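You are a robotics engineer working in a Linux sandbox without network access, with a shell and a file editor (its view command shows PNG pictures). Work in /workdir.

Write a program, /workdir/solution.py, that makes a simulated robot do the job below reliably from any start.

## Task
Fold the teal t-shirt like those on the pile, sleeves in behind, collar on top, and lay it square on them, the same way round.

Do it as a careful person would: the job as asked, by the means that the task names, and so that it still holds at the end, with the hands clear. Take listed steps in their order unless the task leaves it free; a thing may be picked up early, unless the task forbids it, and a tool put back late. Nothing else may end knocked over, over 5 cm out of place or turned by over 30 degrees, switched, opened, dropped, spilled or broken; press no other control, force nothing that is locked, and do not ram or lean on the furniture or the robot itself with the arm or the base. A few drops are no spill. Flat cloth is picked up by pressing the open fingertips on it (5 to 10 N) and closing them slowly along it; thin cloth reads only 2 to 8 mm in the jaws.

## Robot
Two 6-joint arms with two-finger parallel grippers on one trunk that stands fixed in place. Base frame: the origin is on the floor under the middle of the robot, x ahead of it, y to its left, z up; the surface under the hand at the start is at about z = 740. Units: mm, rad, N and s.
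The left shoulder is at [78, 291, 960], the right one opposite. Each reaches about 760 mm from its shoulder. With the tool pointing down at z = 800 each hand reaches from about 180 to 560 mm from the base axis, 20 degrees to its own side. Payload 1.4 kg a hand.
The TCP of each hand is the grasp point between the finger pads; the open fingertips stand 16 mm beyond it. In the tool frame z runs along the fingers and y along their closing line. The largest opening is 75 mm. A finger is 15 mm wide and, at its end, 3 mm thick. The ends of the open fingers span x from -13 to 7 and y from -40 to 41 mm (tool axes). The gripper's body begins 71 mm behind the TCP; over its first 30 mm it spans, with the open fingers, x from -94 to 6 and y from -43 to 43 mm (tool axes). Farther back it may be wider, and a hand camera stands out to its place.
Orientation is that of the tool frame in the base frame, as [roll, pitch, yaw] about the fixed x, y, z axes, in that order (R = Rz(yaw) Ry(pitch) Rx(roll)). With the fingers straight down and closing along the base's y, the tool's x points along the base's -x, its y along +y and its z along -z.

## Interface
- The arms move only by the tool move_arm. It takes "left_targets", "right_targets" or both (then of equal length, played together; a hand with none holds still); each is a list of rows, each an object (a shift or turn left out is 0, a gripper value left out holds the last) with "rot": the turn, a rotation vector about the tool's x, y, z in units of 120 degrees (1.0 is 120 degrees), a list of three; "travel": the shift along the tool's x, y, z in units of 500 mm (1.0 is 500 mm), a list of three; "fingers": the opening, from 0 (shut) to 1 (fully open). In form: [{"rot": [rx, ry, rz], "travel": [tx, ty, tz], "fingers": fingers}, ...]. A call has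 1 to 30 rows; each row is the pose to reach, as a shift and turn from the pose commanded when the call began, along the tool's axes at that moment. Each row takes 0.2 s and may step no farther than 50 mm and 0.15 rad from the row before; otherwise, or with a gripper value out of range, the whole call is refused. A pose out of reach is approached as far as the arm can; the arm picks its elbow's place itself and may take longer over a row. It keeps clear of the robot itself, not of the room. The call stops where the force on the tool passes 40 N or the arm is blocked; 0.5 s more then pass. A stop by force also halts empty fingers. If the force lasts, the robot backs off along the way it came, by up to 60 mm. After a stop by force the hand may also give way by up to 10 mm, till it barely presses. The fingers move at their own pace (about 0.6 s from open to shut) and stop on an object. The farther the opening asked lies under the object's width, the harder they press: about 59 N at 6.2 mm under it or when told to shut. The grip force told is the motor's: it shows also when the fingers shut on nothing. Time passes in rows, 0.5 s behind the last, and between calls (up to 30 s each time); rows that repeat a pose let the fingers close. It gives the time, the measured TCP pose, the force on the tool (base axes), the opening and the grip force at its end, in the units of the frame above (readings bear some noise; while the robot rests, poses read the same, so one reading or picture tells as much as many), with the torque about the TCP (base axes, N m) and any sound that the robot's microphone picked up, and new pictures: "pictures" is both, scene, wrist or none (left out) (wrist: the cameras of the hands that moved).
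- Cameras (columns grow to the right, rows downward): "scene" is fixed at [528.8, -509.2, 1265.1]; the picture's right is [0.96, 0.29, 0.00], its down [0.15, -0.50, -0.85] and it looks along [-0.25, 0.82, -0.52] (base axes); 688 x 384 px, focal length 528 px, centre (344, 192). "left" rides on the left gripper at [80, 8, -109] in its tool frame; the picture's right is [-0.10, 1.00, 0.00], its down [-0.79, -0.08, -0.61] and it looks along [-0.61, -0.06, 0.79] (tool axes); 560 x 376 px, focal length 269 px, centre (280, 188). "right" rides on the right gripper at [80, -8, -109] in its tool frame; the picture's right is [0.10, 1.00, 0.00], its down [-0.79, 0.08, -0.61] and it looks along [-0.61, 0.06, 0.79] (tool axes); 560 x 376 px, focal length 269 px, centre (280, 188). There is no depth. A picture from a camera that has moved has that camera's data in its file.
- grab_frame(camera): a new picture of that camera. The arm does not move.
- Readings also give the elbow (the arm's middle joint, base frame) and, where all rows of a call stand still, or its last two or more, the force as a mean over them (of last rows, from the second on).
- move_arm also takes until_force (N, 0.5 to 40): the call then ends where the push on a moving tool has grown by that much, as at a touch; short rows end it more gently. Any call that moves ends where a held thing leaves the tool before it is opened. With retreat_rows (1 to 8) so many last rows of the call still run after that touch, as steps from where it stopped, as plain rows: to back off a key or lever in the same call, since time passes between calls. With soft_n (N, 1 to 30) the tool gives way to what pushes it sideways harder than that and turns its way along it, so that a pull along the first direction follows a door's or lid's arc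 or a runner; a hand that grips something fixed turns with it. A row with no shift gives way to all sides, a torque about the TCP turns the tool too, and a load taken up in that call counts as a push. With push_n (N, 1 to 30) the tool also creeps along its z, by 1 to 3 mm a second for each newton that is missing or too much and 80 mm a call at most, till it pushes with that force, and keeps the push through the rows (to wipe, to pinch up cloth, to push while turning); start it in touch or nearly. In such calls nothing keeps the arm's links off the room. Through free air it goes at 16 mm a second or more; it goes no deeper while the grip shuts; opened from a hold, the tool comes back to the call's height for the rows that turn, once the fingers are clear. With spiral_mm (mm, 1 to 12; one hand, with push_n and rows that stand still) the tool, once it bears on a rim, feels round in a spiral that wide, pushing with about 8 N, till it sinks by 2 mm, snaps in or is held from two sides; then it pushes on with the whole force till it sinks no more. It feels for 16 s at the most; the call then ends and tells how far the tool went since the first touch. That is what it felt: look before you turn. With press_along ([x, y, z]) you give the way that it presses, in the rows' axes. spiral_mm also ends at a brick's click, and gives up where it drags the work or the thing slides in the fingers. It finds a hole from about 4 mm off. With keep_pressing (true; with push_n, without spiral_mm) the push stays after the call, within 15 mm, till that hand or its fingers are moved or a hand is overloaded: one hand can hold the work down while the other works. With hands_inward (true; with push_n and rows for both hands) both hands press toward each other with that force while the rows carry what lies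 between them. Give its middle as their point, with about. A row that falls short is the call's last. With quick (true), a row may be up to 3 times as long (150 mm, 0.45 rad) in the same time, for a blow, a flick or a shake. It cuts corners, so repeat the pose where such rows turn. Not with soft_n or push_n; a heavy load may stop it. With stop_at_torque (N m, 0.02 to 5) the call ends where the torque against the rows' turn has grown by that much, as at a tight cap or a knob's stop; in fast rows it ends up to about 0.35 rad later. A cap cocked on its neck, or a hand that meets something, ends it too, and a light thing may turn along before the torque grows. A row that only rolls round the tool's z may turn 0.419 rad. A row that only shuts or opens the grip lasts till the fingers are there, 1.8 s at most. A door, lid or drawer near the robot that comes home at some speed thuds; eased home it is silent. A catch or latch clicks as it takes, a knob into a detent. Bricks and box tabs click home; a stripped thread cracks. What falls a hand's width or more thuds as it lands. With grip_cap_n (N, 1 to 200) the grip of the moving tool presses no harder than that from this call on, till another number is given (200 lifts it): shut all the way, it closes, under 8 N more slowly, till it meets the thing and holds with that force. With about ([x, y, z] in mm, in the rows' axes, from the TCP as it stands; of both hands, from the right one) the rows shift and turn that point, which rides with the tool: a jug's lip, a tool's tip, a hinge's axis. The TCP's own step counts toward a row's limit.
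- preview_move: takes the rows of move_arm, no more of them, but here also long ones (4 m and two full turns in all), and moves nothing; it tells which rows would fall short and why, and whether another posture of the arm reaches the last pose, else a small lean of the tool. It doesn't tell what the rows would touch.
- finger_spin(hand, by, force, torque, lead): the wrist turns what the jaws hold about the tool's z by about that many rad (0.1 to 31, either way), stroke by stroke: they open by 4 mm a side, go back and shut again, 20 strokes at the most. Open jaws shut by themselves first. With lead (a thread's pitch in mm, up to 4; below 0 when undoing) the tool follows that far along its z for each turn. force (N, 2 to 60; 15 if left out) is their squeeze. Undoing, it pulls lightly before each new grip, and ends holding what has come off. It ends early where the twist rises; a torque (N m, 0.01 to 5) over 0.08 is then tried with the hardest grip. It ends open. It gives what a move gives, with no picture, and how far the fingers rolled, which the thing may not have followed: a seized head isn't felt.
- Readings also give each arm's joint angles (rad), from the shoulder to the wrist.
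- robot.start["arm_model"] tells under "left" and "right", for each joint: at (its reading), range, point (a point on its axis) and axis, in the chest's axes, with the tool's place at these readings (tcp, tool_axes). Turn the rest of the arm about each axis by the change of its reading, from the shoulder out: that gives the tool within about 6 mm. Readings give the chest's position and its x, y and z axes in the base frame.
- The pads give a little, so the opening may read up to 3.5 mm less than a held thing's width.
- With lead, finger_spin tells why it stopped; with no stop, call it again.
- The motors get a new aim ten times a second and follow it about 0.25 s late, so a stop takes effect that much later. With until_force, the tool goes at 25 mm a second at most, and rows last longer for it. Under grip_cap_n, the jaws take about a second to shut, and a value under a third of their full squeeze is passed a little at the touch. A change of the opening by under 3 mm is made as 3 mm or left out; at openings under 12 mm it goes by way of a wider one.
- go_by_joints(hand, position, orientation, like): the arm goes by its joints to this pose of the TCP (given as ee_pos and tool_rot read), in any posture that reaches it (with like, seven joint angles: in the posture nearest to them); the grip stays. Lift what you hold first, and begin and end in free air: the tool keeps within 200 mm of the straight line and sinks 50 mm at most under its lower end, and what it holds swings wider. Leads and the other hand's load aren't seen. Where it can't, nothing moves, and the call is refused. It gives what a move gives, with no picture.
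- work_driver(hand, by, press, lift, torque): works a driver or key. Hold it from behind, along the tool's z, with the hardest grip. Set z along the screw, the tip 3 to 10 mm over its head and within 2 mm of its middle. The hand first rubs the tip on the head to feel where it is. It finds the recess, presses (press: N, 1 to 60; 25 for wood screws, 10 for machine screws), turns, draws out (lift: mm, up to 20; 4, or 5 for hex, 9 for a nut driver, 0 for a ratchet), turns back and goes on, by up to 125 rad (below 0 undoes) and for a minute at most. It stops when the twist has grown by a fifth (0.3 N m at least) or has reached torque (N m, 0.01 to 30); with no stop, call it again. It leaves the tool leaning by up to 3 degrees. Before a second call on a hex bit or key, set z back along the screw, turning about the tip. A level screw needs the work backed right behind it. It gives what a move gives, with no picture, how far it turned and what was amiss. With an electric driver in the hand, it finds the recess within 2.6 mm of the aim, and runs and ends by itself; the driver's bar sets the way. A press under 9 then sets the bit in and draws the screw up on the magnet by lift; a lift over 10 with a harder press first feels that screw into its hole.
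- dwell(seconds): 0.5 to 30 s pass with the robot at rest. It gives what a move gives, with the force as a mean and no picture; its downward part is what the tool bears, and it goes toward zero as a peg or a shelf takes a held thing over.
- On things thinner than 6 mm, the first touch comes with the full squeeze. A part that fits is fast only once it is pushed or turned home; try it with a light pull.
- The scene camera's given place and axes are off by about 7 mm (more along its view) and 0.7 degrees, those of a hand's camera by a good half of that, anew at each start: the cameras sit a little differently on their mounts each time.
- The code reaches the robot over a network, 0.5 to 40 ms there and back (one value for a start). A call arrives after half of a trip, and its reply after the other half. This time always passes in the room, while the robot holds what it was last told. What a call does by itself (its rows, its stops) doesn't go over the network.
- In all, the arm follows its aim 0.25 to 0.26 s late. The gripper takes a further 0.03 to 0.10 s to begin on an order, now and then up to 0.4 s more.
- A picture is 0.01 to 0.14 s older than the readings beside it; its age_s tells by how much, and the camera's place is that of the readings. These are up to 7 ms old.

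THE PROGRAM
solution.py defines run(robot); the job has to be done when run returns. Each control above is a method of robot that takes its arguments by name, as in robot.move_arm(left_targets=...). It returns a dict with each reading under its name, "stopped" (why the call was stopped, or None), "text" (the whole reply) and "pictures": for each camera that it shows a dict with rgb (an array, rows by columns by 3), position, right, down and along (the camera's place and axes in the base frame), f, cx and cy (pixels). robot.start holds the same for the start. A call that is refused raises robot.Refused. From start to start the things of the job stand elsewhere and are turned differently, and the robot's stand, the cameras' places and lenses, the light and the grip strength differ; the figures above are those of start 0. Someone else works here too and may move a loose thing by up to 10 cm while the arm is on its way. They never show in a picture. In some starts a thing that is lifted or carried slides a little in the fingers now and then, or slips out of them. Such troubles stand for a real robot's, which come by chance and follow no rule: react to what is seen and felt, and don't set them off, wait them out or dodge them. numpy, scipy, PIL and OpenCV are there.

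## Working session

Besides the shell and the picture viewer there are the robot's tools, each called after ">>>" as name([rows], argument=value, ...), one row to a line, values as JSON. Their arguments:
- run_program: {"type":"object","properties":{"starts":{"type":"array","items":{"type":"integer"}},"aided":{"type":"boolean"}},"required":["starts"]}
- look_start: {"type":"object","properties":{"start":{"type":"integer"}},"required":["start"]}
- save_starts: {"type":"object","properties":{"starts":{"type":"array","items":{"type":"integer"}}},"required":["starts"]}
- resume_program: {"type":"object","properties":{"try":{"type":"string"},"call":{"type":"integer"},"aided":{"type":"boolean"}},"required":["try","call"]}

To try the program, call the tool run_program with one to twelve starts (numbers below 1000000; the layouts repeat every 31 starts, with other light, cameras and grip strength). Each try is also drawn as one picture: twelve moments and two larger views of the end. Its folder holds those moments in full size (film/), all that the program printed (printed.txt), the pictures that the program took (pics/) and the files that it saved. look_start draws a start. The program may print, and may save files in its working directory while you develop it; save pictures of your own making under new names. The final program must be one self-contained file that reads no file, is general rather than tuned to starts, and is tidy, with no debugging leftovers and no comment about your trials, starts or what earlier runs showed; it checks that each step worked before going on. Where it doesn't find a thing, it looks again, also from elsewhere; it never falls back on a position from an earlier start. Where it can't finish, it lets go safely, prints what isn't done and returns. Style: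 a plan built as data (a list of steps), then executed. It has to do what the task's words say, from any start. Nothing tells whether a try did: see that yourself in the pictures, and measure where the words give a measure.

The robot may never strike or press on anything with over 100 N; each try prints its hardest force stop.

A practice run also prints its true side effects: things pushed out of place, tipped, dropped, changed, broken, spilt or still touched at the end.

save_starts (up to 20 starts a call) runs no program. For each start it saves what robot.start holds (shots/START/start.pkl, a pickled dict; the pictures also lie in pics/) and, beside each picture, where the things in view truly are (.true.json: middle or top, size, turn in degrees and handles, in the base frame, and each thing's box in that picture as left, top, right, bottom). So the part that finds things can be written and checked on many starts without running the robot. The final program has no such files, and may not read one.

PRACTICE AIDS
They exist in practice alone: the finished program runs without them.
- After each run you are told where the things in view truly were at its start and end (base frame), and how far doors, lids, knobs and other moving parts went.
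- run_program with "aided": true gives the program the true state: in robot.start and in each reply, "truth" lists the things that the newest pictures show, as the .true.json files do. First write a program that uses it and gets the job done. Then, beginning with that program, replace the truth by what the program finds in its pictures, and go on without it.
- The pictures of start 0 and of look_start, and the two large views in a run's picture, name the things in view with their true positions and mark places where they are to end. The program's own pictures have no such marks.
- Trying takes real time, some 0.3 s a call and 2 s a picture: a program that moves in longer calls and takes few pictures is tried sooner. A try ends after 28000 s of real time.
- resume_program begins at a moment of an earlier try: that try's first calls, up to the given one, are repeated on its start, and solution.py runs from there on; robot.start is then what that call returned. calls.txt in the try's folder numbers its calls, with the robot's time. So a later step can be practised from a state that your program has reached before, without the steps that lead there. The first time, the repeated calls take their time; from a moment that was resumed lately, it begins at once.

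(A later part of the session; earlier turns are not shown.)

```bash
cd /workdir && ls && wc -l p1_arm.py p2_eye.py p3_move.py p4_job.py dbg.py && cat p4_job.py
```

```text
col.py
coldata.pkl
colfit.py
colfit2.py
colfit3.py
crop.py
dbg.py
dry.py
e10.py
e11.py
e12.py
e13.py
e14.py
e15.py
e16.py
e17.py
e18.py
e19.py
e2.py
e20.py
e21.py
e22.py
e23.py
e24.py
e25.py
e26.py
e27.py
e28.py
e29.py
e3.py
e4.py
e5.py
e6.py
e7.py
e8.py
e9.py
f14.py
f16.py
f18.py
f25.py
f5.py
f8.py
fit1.pkl
fit2.pkl
kin.py
ld.py
lg.sh
lib0.py
lib1.py
log.txt
m2.py
mk.py
mont.py
ov.py
p1_arm.py
p2_eye.py
p3_move.py
p4_job.py
pics
rect.py
runs
shots
sl.py
solution.py
start0
t1.py
t2.py
t3.py
t4.py
t5.py
top.py
tp.sh
tv.py
v0.py
v1.py
v2.py
v3.py
v4.py
v5.py
v6.py
  245 p1_arm.py
  300 p2_eye.py
  108 p3_move.py
  333 p4_job.py
   77 dbg.py
 1063 total


# ---------------------------------------------------------------- the job

WORK_SPOT, PILE_SIDE = np.array([450.0, 0.0]), np.array([410.0, -420.0])
HEM_X = 228.0
PINCH_HEM_U, PINCH_SHOULDER_U = 30.0, 392.0
PINCH_V = np.array([86.0, 81.0])
HOVER = 22.0
GOOD_MATCH = 0.6
TRIES = 4


class Job:
    """What is known of the shirt and the pile, and the ways to look at them and to take hold."""

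    def __init__(self, robot):
        self.arms = Arms(robot)
        self.shirt, self.pile = Shape(FLAT, Frame(250.0, 0.0, 10.0)), None
        self.flat_views, self.earlier_calibration = [], self.arms.calibration
        self.first_side = None

    def look(self, spot, yaw=60.0, distance=300.0, height=380.0):
        """Views of a spot from both hands, one at each side of it."""
        poses = {'left': viewpoint(spot, -yaw, distance, height), 'right': viewpoint(spot, yaw, distance, height)}
        return self.views_from(poses)

    def views_from(self, poses):
        if not self.arms.travel(poses, fingers=1, hold=1, pictures='both'):
            self.arms.grip(poses, 1, pictures='both')
        return self.arms.views()

    def locate(self, views, guess, others):
        """The best fit of a shape, begun where it is expected and at each flower that isn't another shape's."""
        calibration, frames = self.arms.calibration, [guess.frame]
        taken = [shape.marks()[0] for shape in others]
        for view in views:
            for _, frame in view.flowers(calibration, guess.lay.print_height):
                flower = frame.at(FLOWER_U)[:2]
                if all(np.linalg.norm(flower - other) > 60 for other in taken):
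                    frames.append(frame)
                    taken.append(flower)
        fits = [fit_shape(views, guess.moved_to(frame), calibration, others)[0] for frame in frames]
        return max(fits, key=lambda shape: shape.match)

    def find_shirt(self, views):
        """Updates the shirt from these views and tells whether they show it. A flat shirt also calibrates the arms."""
        others = [self.pile] if self.pile else []
        found = self.locate(views, self.shirt, others)
        if found.match < GOOD_MATCH:
            return False
        if found.lay == FLAT:
            if np.linalg.norm(found.outline() - self.shirt.outline(), axis=1).max() > 25:
                self.shirt_moved()
            self.flat_views += views
            found, self.arms.calibration = fit_shape(self.flat_views, found, self.earlier_calibration, others)
        self.shirt = found
        return True

    def shirt_moved(self):
        self.flat_views, self.earlier_calibration = [], self.arms.calibration

    def inspect(self, u):
        """Looks for the shirt round this place on it, and from elsewhere if it doesn't show as expected."""
        views, spot = [], self.shirt.frame.at(u)
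        for spot, yaw, height in ((spot, 60, 380), (spot, 25, 400), (WORK_SPOT, 45, 430)):
            views += self.look(spot, yaw, height=height)
            if self.find_shirt(views):
                return
        raise Trouble("the shirt doesn't lie as it should")

    def undisturbed(self, views):
        """Whether close views still show the shirt where it was."""
        doubt = np.r_[15.0, 15.0, 3.0, [3.0] * 6]
        found = fit_shape(views, self.shirt, self.arms.calibration, [self.pile], doubt)[0]
        return found.match > 0.4 and np.linalg.norm(found.marks() - self.shirt.marks(), axis=1).max() < 18

    def press(self, places, opening, depth):
        """Presses the fingertips on the cloth at the poses that places() gives for the shirt as it lies."""
        arms = self.arms

        def targets():
            poses = raised(places(self.shirt), -depth)
            return raised(make_room(poses, arms.others(poses), level=True)[0], depth)

        for _ in range(TRIES):
            poses = targets()
            arms.travel(apart(raised(poses, 130), 110 * (len(poses) - 1)), raised(poses, 100), fingers=opening)
            arms.move(raised(poses, 2 * HOVER), step=40.0, level=True, hold=1, pictures='wrist')
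            views = arms.views()
            if self.undisturbed(views):
                if self.shirt.lay == FLAT and self.find_shirt(views):
                    poses = targets()
                for height in (HOVER, -depth):
                    arms.trim(poses)
                    arrived = arms.move(raised(poses, height), step=14.0, level=True, hold=1)
                if arrived:
                    return poses
            arms.travel(raised(poses, 110), apart(raised(poses, 130), 110 * (len(poses) - 1)))
            self.look_again()
        raise Trouble("the hands can't be set down on the cloth")

    def pinch(self, places, opening, depth, least):
        """Presses and closes the fingers, again and deeper until the jaws hold enough cloth."""
        for attempt in range(TRIES):
            poses = self.press(places, opening, depth + 3 * attempt)
            if self.arms.grip(poses, 0) and all(self.arms.gap(hand) > least for hand in poses):
                return poses
            self.arms.grip(poses, opening)
            self.arms.let_go(poses, opening)
            self.look_again()
        raise Trouble('the fingers get no hold on the cloth')

    def look_again(self):
        self.shirt_moved()
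        self.inspect(self.middle_u())

    def middle_u(self):
        return (self.shirt.side(LEFT)[0] + COLLAR_U) / 2

    def carry(self, *keys, **options):
        """Moves with cloth in the jaws and checks that it stays there."""
        arrived = self.arms.move(*keys, fingers=0, **options)
        if not arrived or any(self.arms.gap(hand) < 0.6 for hand in keys[0]):
            raise Trouble('the cloth left the fingers, or the arm was stopped')


def find_shirt(job):
    views = job.arms.views()
    for yaw, distance, height in ((30, 300, 400), (70, 280, 360)):
        views += job.look(WORK_SPOT, yaw, distance, height)
    seat_cameras(job.arms.calibration, views)
    if not job.find_shirt(views):
        job.inspect(220)
    job.find_shirt(job.look(job.shirt.frame.at(280), 65, 260, 310))


def find_pile(job):
    """Looks for the pile with the right hand, then takes it in from two sides."""
    def view(spot, aside, distance=220.0, height=380.0):
        yaw = bearing(spot[:2] - ARM_BASE['right'][:2]) + aside
        return job.views_from({'right': viewpoint(spot, yaw, distance, height)})

    guess = job.pile or Shape(PILE, Frame(*(PILE_SIDE - [330.0, 0.0]), 0.0), 217.0, 92.0)
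    middle = guess.marks()[0]
    for spot in (middle, middle + [0, -130], middle + [100, 60], middle + [-100, 0]):
        guess = job.locate(view(spot, 10, 270, 420), guess, [job.shirt])
        if guess.match < GOOD_MATCH:
            continue
        views = view(guess.marks()[0], -35) + view(guess.marks()[0], 55)
        guess = job.locate(views, guess, [job.shirt])
        if guess.match > GOOD_MATCH:
            job.pile = guess
            return
    raise Trouble("the pile can't be seen")


def draw_near(job):
    """Drags the shirt by its hem until both hands reach the fold lines."""
    def way(shirt):
        nearest = max(HEM_X, 190 + BODY_HALF * abs(np.sin(np.radians(shirt.frame.angle))))
        return shirt.frame.x - nearest

    def hem(shirt, pull=0.0, height=0.0):
        frame = shirt.frame
        back = pull * toward(0.6 * frame.angle)
        return {hand: pose_at(frame.at(25, side * 110, height) - back, frame.angle) for hand, side in zip(HANDS, (LEFT, RIGHT))}

    for _ in range(TRIES):
        if way(job.shirt) < 25:
            return
        job.press(hem, 0.3, 9)
        pull = max(way(job.shirt), 0) + 8
        job.arms.move(hem(job.shirt, pull, -9), step=12.0, level=True, hold=1)
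        job.arms.move(hem(job.shirt, pull - 8, 30), hem(job.shirt, pull - 20, 110), step=30.0)
        job.shirt = job.shirt.moved_to(job.shirt.frame._replace(x=job.shirt.frame.x - pull))
        job.look_again()
    raise Trouble("the shirt doesn't follow the hands")


def fold_line(frame, side, lines, inward=0.0, height=0.0, roll=0.0, stretch=3.0, tilt=20.0):
    """Both hands on a side's fold line: the hand of that side at the shoulder, the other at the hem."""
    far, near = HANDS[::side]
    return {far: pose_at(frame.at(PINCH_SHOULDER_U + stretch, side * (lines[1] - inward), height), frame.angle, tilt, -side * roll),
            near: pose_at(frame.at(PINCH_HEM_U - stretch, side * (lines[0] - inward), height), frame.angle, -8, -side * roll / 2)}


def fold_side(job, side, lines, landing):
    """Lifts a fold line until the flap hangs, and lays it down outward over the flap in the frame landing() gives."""
    held = job.pinch(lambda shirt: fold_line(shirt.frame, side, lines, stretch=0), 0.55, 18, 1.9)
    start, tilt = job.shirt.frame, held[HANDS[::side][0]][4]
    end = landing(start)
    job.carry(*(fold_line(start, side, lines, *key, tilt=tilt) for key in ((15, 70), (70, 150), (150, 190))), step=30.0, hold=2)
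    job.carry(*(fold_line(start, side, lines, *key, tilt=tilt) for key in ((150, 160, 12), (60, 75, 25), (10, 40, 25))),
              *(fold_line(end, side, lines, *key, tilt=tilt) for key in ((0, 30, 25), (-15, 8, 25))), step=22.0, hold=1)
    job.arms.let_go(HANDS)
    job.shirt = job.shirt.moved_to(end)
    job.shirt.lay = ONE_SIDE[side] if job.shirt.lay == FLAT else STRIP
    job.inspect(220)


def fold_first_side(job):
    """Folds one side behind and, in laying it down, sets the shirt straight ahead of the robot."""
    def sideways(frame):
        return np.array([frame.at(u)[1] for u in (PINCH_HEM_U, PINCH_SHOULDER_U)])

    def reach(side):
        far = HANDS[::side][0]
        return np.linalg.norm((job.shirt.frame.at(PINCH_SHOULDER_U, side * PINCH_V[1]) - ARM_BASE[far])[:2])

    side = LEFT if sideways(job.shirt.frame).sum() < 0 else RIGHT
    if reach(side) > 650 and reach(-side) < reach(side):
        side = -side
    job.first_side = side
    fold_side(job, side, PINCH_V, lambda start: Frame(HEM_X, side * max(0, *(side * sideways(start))), 0.0))


def fold_second_side(job):
    """Folds the other side behind, making up for how the first crease came out."""
    surplus = job.shirt.side(job.first_side)[1:] - PINCH_V
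    fold_side(job, -job.first_side, PINCH_V - np.clip(0.7 * surplus, -8, 5), lambda start: start)


# The way of the pinched middle line in the last fold: ahead, height, roll.
HALF_FOLD_UP = ((8, 50, 0), (30, 95, 0), (75, 138, 0), (135, 160, 0))
HALF_FOLD_OVER = ((-25, 165, 10), (-65, 142, 15))
HALF_FOLD_DOWN = ((-105, 90, 20), (-128, 40, 30), (-140, 14, 30))
HALF_FOLD_U = 210.0


def fold_in_half(job):
    """Lifts the strip's middle, carries it ahead, then draws it back over the lower half, which turns under."""
    def middle(shirt, ahead=0.0, height=0.0, roll=0.0, inset=18.0):
        box, length, width = shirt.box()
        u = length / 2 - (COLLAR_U - HALF_FOLD_U) + ahead
        return {hand: pose_at(box.at(u, side * (width / 2 - inset), height), box.angle - 90 * side, 35, side * roll)
                for hand, side in zip(HANDS, (LEFT, RIGHT))}

    job.pinch(middle, 0.55, 15, 3.2)
    strip = job.shirt
    for keys, step, hold in ((HALF_FOLD_UP, 30.0, 1), (HALF_FOLD_OVER, 35.0, 0), (HALF_FOLD_DOWN, 25.0, 1)):
        job.carry(*(middle(strip, *key, inset=14) for key in keys), step=step, hold=hold)
    job.arms.let_go(HANDS)
    job.shirt = Shape(BUNDLE, Frame(*strip.frame.at(-155)[:2], strip.frame.angle), HALF_FOLD_U, 92.0)
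    job.inspect(job.middle_u())


CORNER_INSET = (27.0, 28.0)
DIAGONAL = -142.0
CARRY_HEIGHT, TRAIL = 135.0, 120.0
PILE_TOP = 42.0
LEFT_PARK = pose_at([520.0, 230.0, 950.0], -90, 35)


def corner_of(shirt):
    end, crease, _ = shirt.side(RIGHT)
    return shirt.frame.at(end + CORNER_INSET[0], CORNER_INSET[1] - crease)


def towing(point, heading, height, roll=20.0):
    return {'right': pose_at(point + height * UP, heading + 90, 0, roll)}


def tow_path(start, heading, end, last_heading, run, radius=35.0):
    """Places and headings of the towed corner: a turn, a straight, a turn, and a last straight of about `run`.

    The part of the shirt that lies on the table follows the corner like a trailer."""
    tail, staging = start - TRAIL * toward(heading), end - (TRAIL + run) * toward(last_heading)

    def arc(tail, first, last):
        sense = np.sign(last - first)
        centre = tail + sense * radius * toward(first + 90)
        return [(centre - sense * radius * toward(angle + 90), angle) for angle in np.linspace(first, last, int(abs(last - first) / 12) + 2)]

    course = bearing(staging - tail)
    for _ in range(5):
        tails = arc(tail, heading, course)
        course = bearing(staging - tails[-1][0])
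    cut = radius * np.tan(np.radians(abs(last_heading - course) / 2))
    tails += arc(staging - cut * toward(course), course, last_heading)
    return [(tail + TRAIL * toward(angle), angle) for tail, angle in tails]


def lay_on_pile(job):
    """Tows the folded shirt by its closed near right corner to behind the pile, and diagonally onto it."""
    arms = job.arms
    arms.travel({'left': LEFT_PARK}, fingers=1)
    job.pinch(lambda shirt: towing(corner_of(shirt), shirt.box()[0].angle + DIAGONAL, 4, 10), 0.65, 15, 3.5)
    box, goal, corner = job.shirt.box()[0], job.pile.box()[0], corner_of(job.shirt)
    end, heading, last_heading = goal.at(*box.to_local(corner)), box.angle + DIAGONAL, goal.angle + DIAGONAL
    start = corner - 45 * toward(heading)
    path = tow_path(start, heading, end, last_heading, 205)
    job.carry(towing(corner - 5 * toward(heading), heading, 50), towing(start, heading, CARRY_HEIGHT), step=20.0)
    half = len(path) // 2
    for part in (path[1:half], path[half:]):
        job.carry(*(towing(point, angle, CARRY_HEIGHT) for point, angle in part), step=25.0)
    job.carry(towing(end - 110 * toward(last_heading), last_heading, PILE_TOP + 115), step=20.0)
    arms.trim(['right'])
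    job.carry(*(towing(end - back * toward(last_heading), last_heading, PILE_TOP + height) for back, height in ((50, 80), (12, 40))), step=15.0)
    arms.trim(['right'])
    job.carry(towing(end, last_heading, PILE_TOP + 12), step=10.0, hold=1)
    arms.let_go(['right'], 0.3, 40, 80)
    job.shirt = job.shirt.moved_to(Frame(*goal.at(*box.to_local(job.shirt.frame.at(0)))[:2], job.shirt.frame.angle + goal.angle - box.angle))
    job.shirt.lay = ON_PILE
    views = []
    for aside in (-35, 55, 10):
        views += job.views_from({'right': viewpoint(goal.at(0), bearing(goal.at(0) - ARM_BASE['right']) + aside, 200, 420)})
    job.shirt = job.locate(views, job.shirt, [])


PLAN = [
    ('find the shirt', find_shirt),
    ('find the pile', find_pile),
    ('draw the shirt within reach', draw_near),
    ('fold the first side and sleeve behind', fold_first_side),
    ('fold the second side and sleeve behind', fold_second_side),
    ('fold the lower half behind', fold_in_half),
    ('lay the shirt on the pile', lay_on_pile),
]


def execute(job, plan):
    for index, (name, step) in enumerate(plan):
        try:
            step(job)
        except (Trouble, job.arms.robot.Refused) as trouble:
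            job.arms.let_go(HANDS)
            print(f"Stopped, as {trouble}. Not done: {'; '.join(name for name, _ in plan[index:])}.")
            return


def run(robot):
    execute(Job(robot), PLAN)
```

```bash
cd /workdir && cat p3_move.py && cat dbg.py && cat mk.py && cat tv.py sl.py ld.py
```

```text
# ---------------------------------------------------------------- moving

ROW_SHIFT, ROW_TURN, ROWS_PER_CALL = 49.0, 8.45, 30


class Arms:
    """Moves the hands through true poses, allowing for the arms' errors and for how they trail."""

    def __init__(self, robot):
        self.robot, self.reply = robot, robot.start
        self.calibration = Calibration()
        self.command = {hand: self.reading(hand) for hand in HANDS}
        self.lag = {hand: np.zeros(6) for hand in HANDS}

    def reading(self, hand):
        return pose_of(*read_tool(self.reply, hand))

    def pose(self, hand):
        return self.calibration.adjust(hand, self.reading(hand), 1)

    def gap(self, hand):
        return self.reply[hand + '_finger_gap']

    def views(self):
        return [View(name, self.reply) for name in self.reply.get('pictures') or {}]

    def trim(self, hands):
        """Takes the hands' present lag behind their command into the moves that follow."""
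        for hand in hands:
            self.lag[hand] = self.reading(hand) - self.command[hand]

    def others(self, hands):
        return {hand: pose for hand, pose in self.command.items() if hand not in hands}

    def move(self, *keys, step=25.0, shift=False, level=False, hold=0, **options):
        """Goes through the keys, each a pose for the same hands. Tells whether it got to the last."""
        hands = list(keys[0])
        others, change = self.others(hands), None
        path, last = [{hand: self.command[hand] for hand in hands}], self.command
        for key in keys:
            key = {hand: self.calibration.adjust(hand, key[hand], -1) - self.lag[hand] for hand in hands}
            key = make_room(key, others, shift, level=level)[0]
            ways = np.array([key[hand] - last[hand] for hand in hands])
            count = int(max(np.linalg.norm(ways[:, :3], axis=1).max() / step, np.linalg.norm(ways[:, 3:], axis=1).max() / 7.5)) + 1
            for share in np.arange(1, count + 1) / count:
                poses = {hand: last[hand] + share * way for hand, way in zip(hands, ways)}
                poses, change = make_room(poses, others, shift, change, level)
                path += split_step(path[-1], poses)
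            last = key
        return self.play(path[1:] + path[-1:] * hold, **options)

    def grip(self, hands, opening, **options):
        return self.play([{hand: self.command[hand] for hand in hands}], fingers=opening, **options)

    def play(self, path, fingers=None, pictures=None, **options):
        for first in range(0, len(path), ROWS_PER_CALL):
            part = path[first:first + ROWS_PER_CALL]
            call = {hand + '_targets': [row(self.command[hand], poses[hand], fingers) for poses in part] for hand in part[0]}
            if pictures and first + ROWS_PER_CALL >= len(path):
                call['pictures'] = pictures
            self.reply = self.robot.move_arm(**call, **options)
            if self.reply['stopped'] or 'out of reach' in self.reply['text']:
                self.command.update({hand: self.reading(hand) for hand in part[0]})
                return False
            self.command.update(part[-1])
        return True

    def travel(self, *keys, **options):
        """A move through free air, which may give way to the robot itself."""
        for hand in keys[0]:
            self.lag[hand] = np.zeros(6)
        return self.move(*keys, step=45.0, shift=True, **options)

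    def let_go(self, hands, opening=0.3, back=30.0, rise=90.0):
        """Opens the fingers a little and draws them out of the cloth along their length."""
        self.grip(hands, opening)
        drawn = {}
        for hand in hands:
            pose = self.calibration.adjust(hand, self.command[hand] + self.lag[hand], 1)
            drawn[hand] = pose - np.r_[back * tool_of(pose)[1][:, 2], 0, 0, 0]
        self.move(drawn, step=20.0)
        self.move(raised(drawn, rise), step=40.0, shift=True)


def row(start, pose, fingers):
    (origin, axes), (tcp, turned) = tool_of(start), tool_of(pose)
    target = {'travel': ((tcp - origin) @ axes / 500).tolist(), 'rot': (turn_between(axes, turned) @ axes / 120).tolist()}
    return target if fingers is None else {**target, 'fingers': float(fingers)}


def split_step(start, end):
    """The poses from start to end in steps that one row may take."""
    size = 0.0
    for hand in end:
        (origin, axes), (tcp, turned) = tool_of(start[hand]), tool_of(end[hand])
        size = max(size, np.linalg.norm(tcp - origin) / ROW_SHIFT, np.linalg.norm(turn_between(axes, turned)) / ROW_TURN)
    count = 1 if size < 1 else int(1.2 * size) + 1
    return [{hand: start[hand] + (end[hand] - start[hand]) * (index + 1) / count for hand in end} for index in range(count)]


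def viewpoint(spot, yaw, distance=300.0, height=380.0):
    """The pose from which a hand's camera has a spot in the part of its picture that the fingers leave free."""
    pose = pose_at(np.zeros(3), yaw, np.degrees(np.arctan2(distance, height)) - 19)
    camera = np.r_[spot[:2], TABLE + height] - distance * toward(yaw)
    pose[:3] = camera - tool_of(pose)[1] @ (CAMERA - FINGERTIP)
    return pose


# ================= debugging wrapper (not part of the final program)
import pickle,time,base64,zlib,traceback,copy
np.set_printoptions(linewidth=200,suppress=True,precision=1)
_log=open('log.txt','w');_N=[0];_step=[''];_cnt=[0];_T={};_t0=time.time()
def log(*a): _log.write(' '.join(str(x) for x in a)+'\n');_log.flush()
def _f(x): return ','.join('%.0f'%v for v in x)
class Spy:
    def __init__(s,r): s.r=r;s.start=r.start;s.Refused=r.Refused;s.note(r.start)
    def note(s,l):
        for t in l.get('truth') or []:
            _T['shirt' if 'own_corners' in t else ('top' if t['centre'][2]>765 else 'low') if t['name'].startswith('folded') else t['name']]=t
        for c,p in (l.get('pictures') or {}).items(): cv2.imwrite('%s%d_%s.jpg'%(_step[0],_cnt[0],c),p['rgb'][...,::-1])
        if l.get('pictures'): _cnt[0]+=1
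    def __getattr__(s,n):
        def call(**k):
            l=getattr(s.r,n)(**k);_N[0]+=1;s.note(l)
            x=[t for t in l['text'].split('\n') if not t.startswith(('clock','left_','right_','chest','left joints','right joints','stops so far'))]
            if x: log('  NOTE',_N[0],x)
            return l
        return call
_play=Arms.play
def play(s,path,fingers=None,pictures=None,**o):
    extra=fingers==0 and not pictures and PICS
    if extra: pictures='both'
    worst=min(clearances({**s.others(p),**p}).min() for p in path)
    r=_play(s,path,fingers,pictures,**o)
    log('   c%d t%.0f'%(_N[0],s.reply['clock']),'[%s%d]'%(_step[0],_cnt[0]-1) if pictures else '','TIGHT%.0f'%worst if worst<5 else '',*['| %s %s lag %s F%s g%.1f'%(h[0],_f(s.pose(h)),_f(s.reading(h)-s.command[h]),_f(s.reply[h+'_wrist_force']),s.gap(h)) for h in path[0]])
    return r
Arms.play=play
_loc=Job.locate
def locate(s,views,guess,others):
    f=_loc(s,views,guess,others);log('  locate',len(views),f.numbers,'m%.2f'%f.match,*(['box',np.r_[f.box()[0],f.box()[1:]]] if len(f.lay.folded)==2 else []))
    pickle.dump((views,guess,s.arms.calibration,others,f),open('fit_%s%d.pkl'%(_step[0],_cnt[0]-1),'wb'))
    return f
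Job.locate=locate
_und=Job.undisturbed
def und(s,v):
    r=_und(s,v);f=fit_shape(v,s.shirt,s.arms.calibration,[s.pile],np.r_[15.0, 15.0, 3.0, [3.0] * 6])[0];log('  undisturbed',r,'%.2f'%f.match,(f.marks()-s.shirt.marks())[0]);return r
Job.undisturbed=und
class _P:
    @staticmethod
    def pack(o):
        if isinstance(o,(Frame,Lay)): return (type(o).__name__,[_P.pack(x) for x in o])
        if isinstance(o,(Job,Arms,Shape,Calibration,View)): return (type(o).__name__,{k:_P.pack(v) for k,v in o.__dict__.items() if k not in('robot','reply')})
        if isinstance(o,(list,tuple)): return (type(o).__name__,[_P.pack(x) for x in o])
        return ('raw',o)
    @staticmethod
    def unpack(x):
        k,v=x
        if k=='raw': return v
        if k in('list','tuple'): return {'list':list,'tuple':tuple}[k](_P.unpack(y) for y in v)
        if k in('Frame','Lay'): return globals()[k](*[_P.unpack(y) for y in v])
        o=globals()[k].__new__(globals()[k]);o.__dict__.update({a:_P.unpack(b) for a,b in v.items()});return o
class pickle:
    import pickle as p
    dump=staticmethod(lambda o,f:pickle.p.dump(_P.pack(o),f));loads=staticmethod(lambda b:_P.unpack(pickle.p.loads(b)))
def _wrap(i,name,fn):
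    def step(job):
        _step[0]='ABCDEFGHIJK'[i];_cnt[0]=0;log('STEP',_step[0],name)
        try: fn(job)
        except Exception as e: log('  FAILED',traceback.format_exc() if not isinstance(e,Trouble) else e);raise
        finally:
            t=_T.get('shirt')
            if t: log('  truth own',np.array(t['own_corners'],int).tolist(),'ext',np.array(t['corners'],int)[:,:2].tolist(),'neck',_f(t['neck']),'top',t['top_z'],'| piles',*[_f(_T[k]['centre'][:2]+[_T[k]['yaw']+90]) for k in('top','low') if k in _T])
        j=copy.copy(job);j.flat_views=[];j.earlier_calibration=job.arms.calibration
        pickle.dump((job.arms.reply['clock'],list(job.arms.reply['right_ee_pos']),i+1,_N[0],j),open('state%s.pkl'%_step[0],'wb'));log('  END',_step[0],'call',_N[0],'real %.0f'%(time.time()-_t0))
    return name,step
def run(robot):
    _step[0]='S';spy=Spy(robot);job=Job(spy);first=0
    for b in STATES:
        clock,pos,i,n,j=pickle.loads(zlib.decompress(base64.b64decode(b)))
        if abs(clock-robot.start['clock'])<.5 and np.allclose(pos,robot.start['right_ee_pos'],atol=1):
            j.arms.robot=spy;j.arms.reply=robot.start;job.__dict__.update(j.__dict__);first=i;_N[0]=n
    assert first or robot.start['clock']<1
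    execute(job,[_wrap(i,*s) for i,s in enumerate(PLAN)][first:LAST])
#!/usr/bin/env python3
# mk.py final | [nopics] [last=N] [x=extra.py] [RUNGLOB:STEP ...]
import sys,glob,zlib,base64
src=''.join(open(f).read() for f in sorted(glob.glob('/workdir/p[0-9]_*.py')));a=sys.argv[1:]
if 'final' not in a:
    st=[base64.b64encode(zlib.compress(open(f,'rb').read())).decode() for x in a if ':' in x for f in glob.glob('/workdir/runs/%s/state%s.pkl'%tuple(x.split(':')))]
    last=[x[5:] for x in a if x.startswith('last=')]
    src+=''.join(open(x[2:]).read() for x in a if x.startswith('x='))
    src+='\nSTATES=%r\nPICS=%r\nLAST=%s\n'%(st,'nopics' not in a,last[0] if last else None)+open('/workdir/dbg.py').read();print(len(st),'states')
compile(src,'s','exec');open('/workdir/solution.py','w').write(src)
from ld import *
def ortho(v,cal,im,fr,hu,hv,z,s):
    pl,ax=v.corrected(cal);U,V=np.meshgrid(np.arange(hu,-hu,-s),np.arange(hv,-hv,-s),indexing='ij');P=fr.to_world(np.stack([U,V],-1))
    d=(np.dstack([P,0*U+z])-pl)@ax;uv=d[...,:2]/d[...,2:]*v.focal+v.centre-.5
    return cv2.remap(im,uv[...,0].astype('f4'),uv[...,1].astype('f4'),cv2.INTER_CUBIC),V
def tile(d,st,s=1.3,H=250,k=-1):
    fs=sorted(glob.glob(f'{d}/fit_{st}*.pkl'),key=num)
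    if not fs: return None
    f=fs[k];views,guess,cal,others,sh=loadp(f);n=num(f);two=len(sh.lay.folded)==2
    fr=sh.box()[0] if two else Frame(*sh.frame.at(225,-85*sum(sh.lay.folded))[:2],sh.frame.angle);hv=135 if two else 200 if sh.lay.folded else 280
    small=sh.numbers[3]>100
    if small: s=s*150/H;H=150
    last={v.name:v for v in views};o={c:ortho(v,cal,cv2.imread(f'{d}/{st}{n}_{c}.jpg'),fr,H,hv,TABLE+sh.lay.print_height*.8,s) for c,v in last.items() if c!='scene' and os.path.exists(f'{d}/{st}{n}_{c}.jpg')}
    im=o['right'][0]
    if 'left' in o:
        g=lambda x:cv2.dilate((np.ptp(x,axis=2)<22).astype('u1')&(x.max(2)<70),np.ones((5,5)))>0
        L,V=o['left'];im=np.where((((V>0)&~g(L))|g(im))[...,None],L,im)
    im=np.ascontiguousarray(np.clip(im*(125/np.percentile(im[...,1],60)),0,255).astype('u1'))
    for u,v in fr.to_local(sh.outline()): cv2.circle(im,(int((hv-v)/s),int((H-u)/s)),2,(0,0,255),-1)
    cv2.putText(im,d.split('/')[-1].replace('start','')+' '+st+(' %.0fx%.0f'%sh.box()[1:] if two else ''),(2,12),0,.45,(255,255,255),1);return im
if __name__=='__main__':
    T=[t for d in runs(sys.argv[1]) for st in sys.argv[2] for t in [tile(d,st,float(sys.argv[3]) if len(sys.argv)>3 else 1.5)] if t is not None];rows=[[]]
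    for t in T:
        if sum(x.shape[1] for x in rows[-1])+t.shape[1]>1700: rows.append([])
        rows[-1].append(t)
    h=min(t.shape[0] for t in T);rows=[np.hstack([t[:h] for t in r]) for r in rows];W=max(r.shape[1] for r in rows)
    cv2.imwrite('/workdir/pics/m.png',np.vstack([np.pad(r,((0,0),(0,W-r.shape[1]),(0,0))) for r in rows]))
from ld import *
for d in runs(sys.argv[1]):
    print('==',d.split('/')[-1]);st='';o=''
    for l in open(d+'/log.txt'):
        l=l.strip()
        if l.startswith('STEP'): st=l[5];closed=False;continue
        if st not in sys.argv[2] and 'FAILED' not in l and 'NOTE' not in l: continue
        g=re.findall(r' g([\d.]+)',l)
        if l.startswith('c') and g:
            if float(g[0])<12 and not closed: print(' ',st,re.sub(r' lag \S+','',l.split('|',1)[1]))
            closed=float(g[0])<12
            if 'TIGHT' in l: print('  ',l[:150])
        elif l.startswith(('locate','NOTE','FAILED','undisturbed F')) or l.startswith('truth') and len(sys.argv)>3: print(' ',st,re.sub(r' +',' ',l)[:220])
import glob,os,sys,pickle as pk,re
exec(''.join(open(f).read() for f in sorted(glob.glob('/workdir/p[0-9]_*.py'))))
_s=open('/workdir/dbg.py').read();exec(_s[_s.index('class _P:'):_s.index('class pickle:')])
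np.set_printoptions(linewidth=200,suppress=True,precision=1)
def loadp(f): return _P.unpack(pk.load(open(f,'rb')))
def num(f): return int(re.search(r'[A-Z](\d+)[_.]',f.split('/')[-1])[1])
def runs(g): return [d for x in g.split(',') for d in sorted(glob.glob('/workdir/runs/'+x+('*' if 'start' not in x else '')),key=lambda d:(d.split('/')[-1][:3],int(d.split('start')[-1])))]
```

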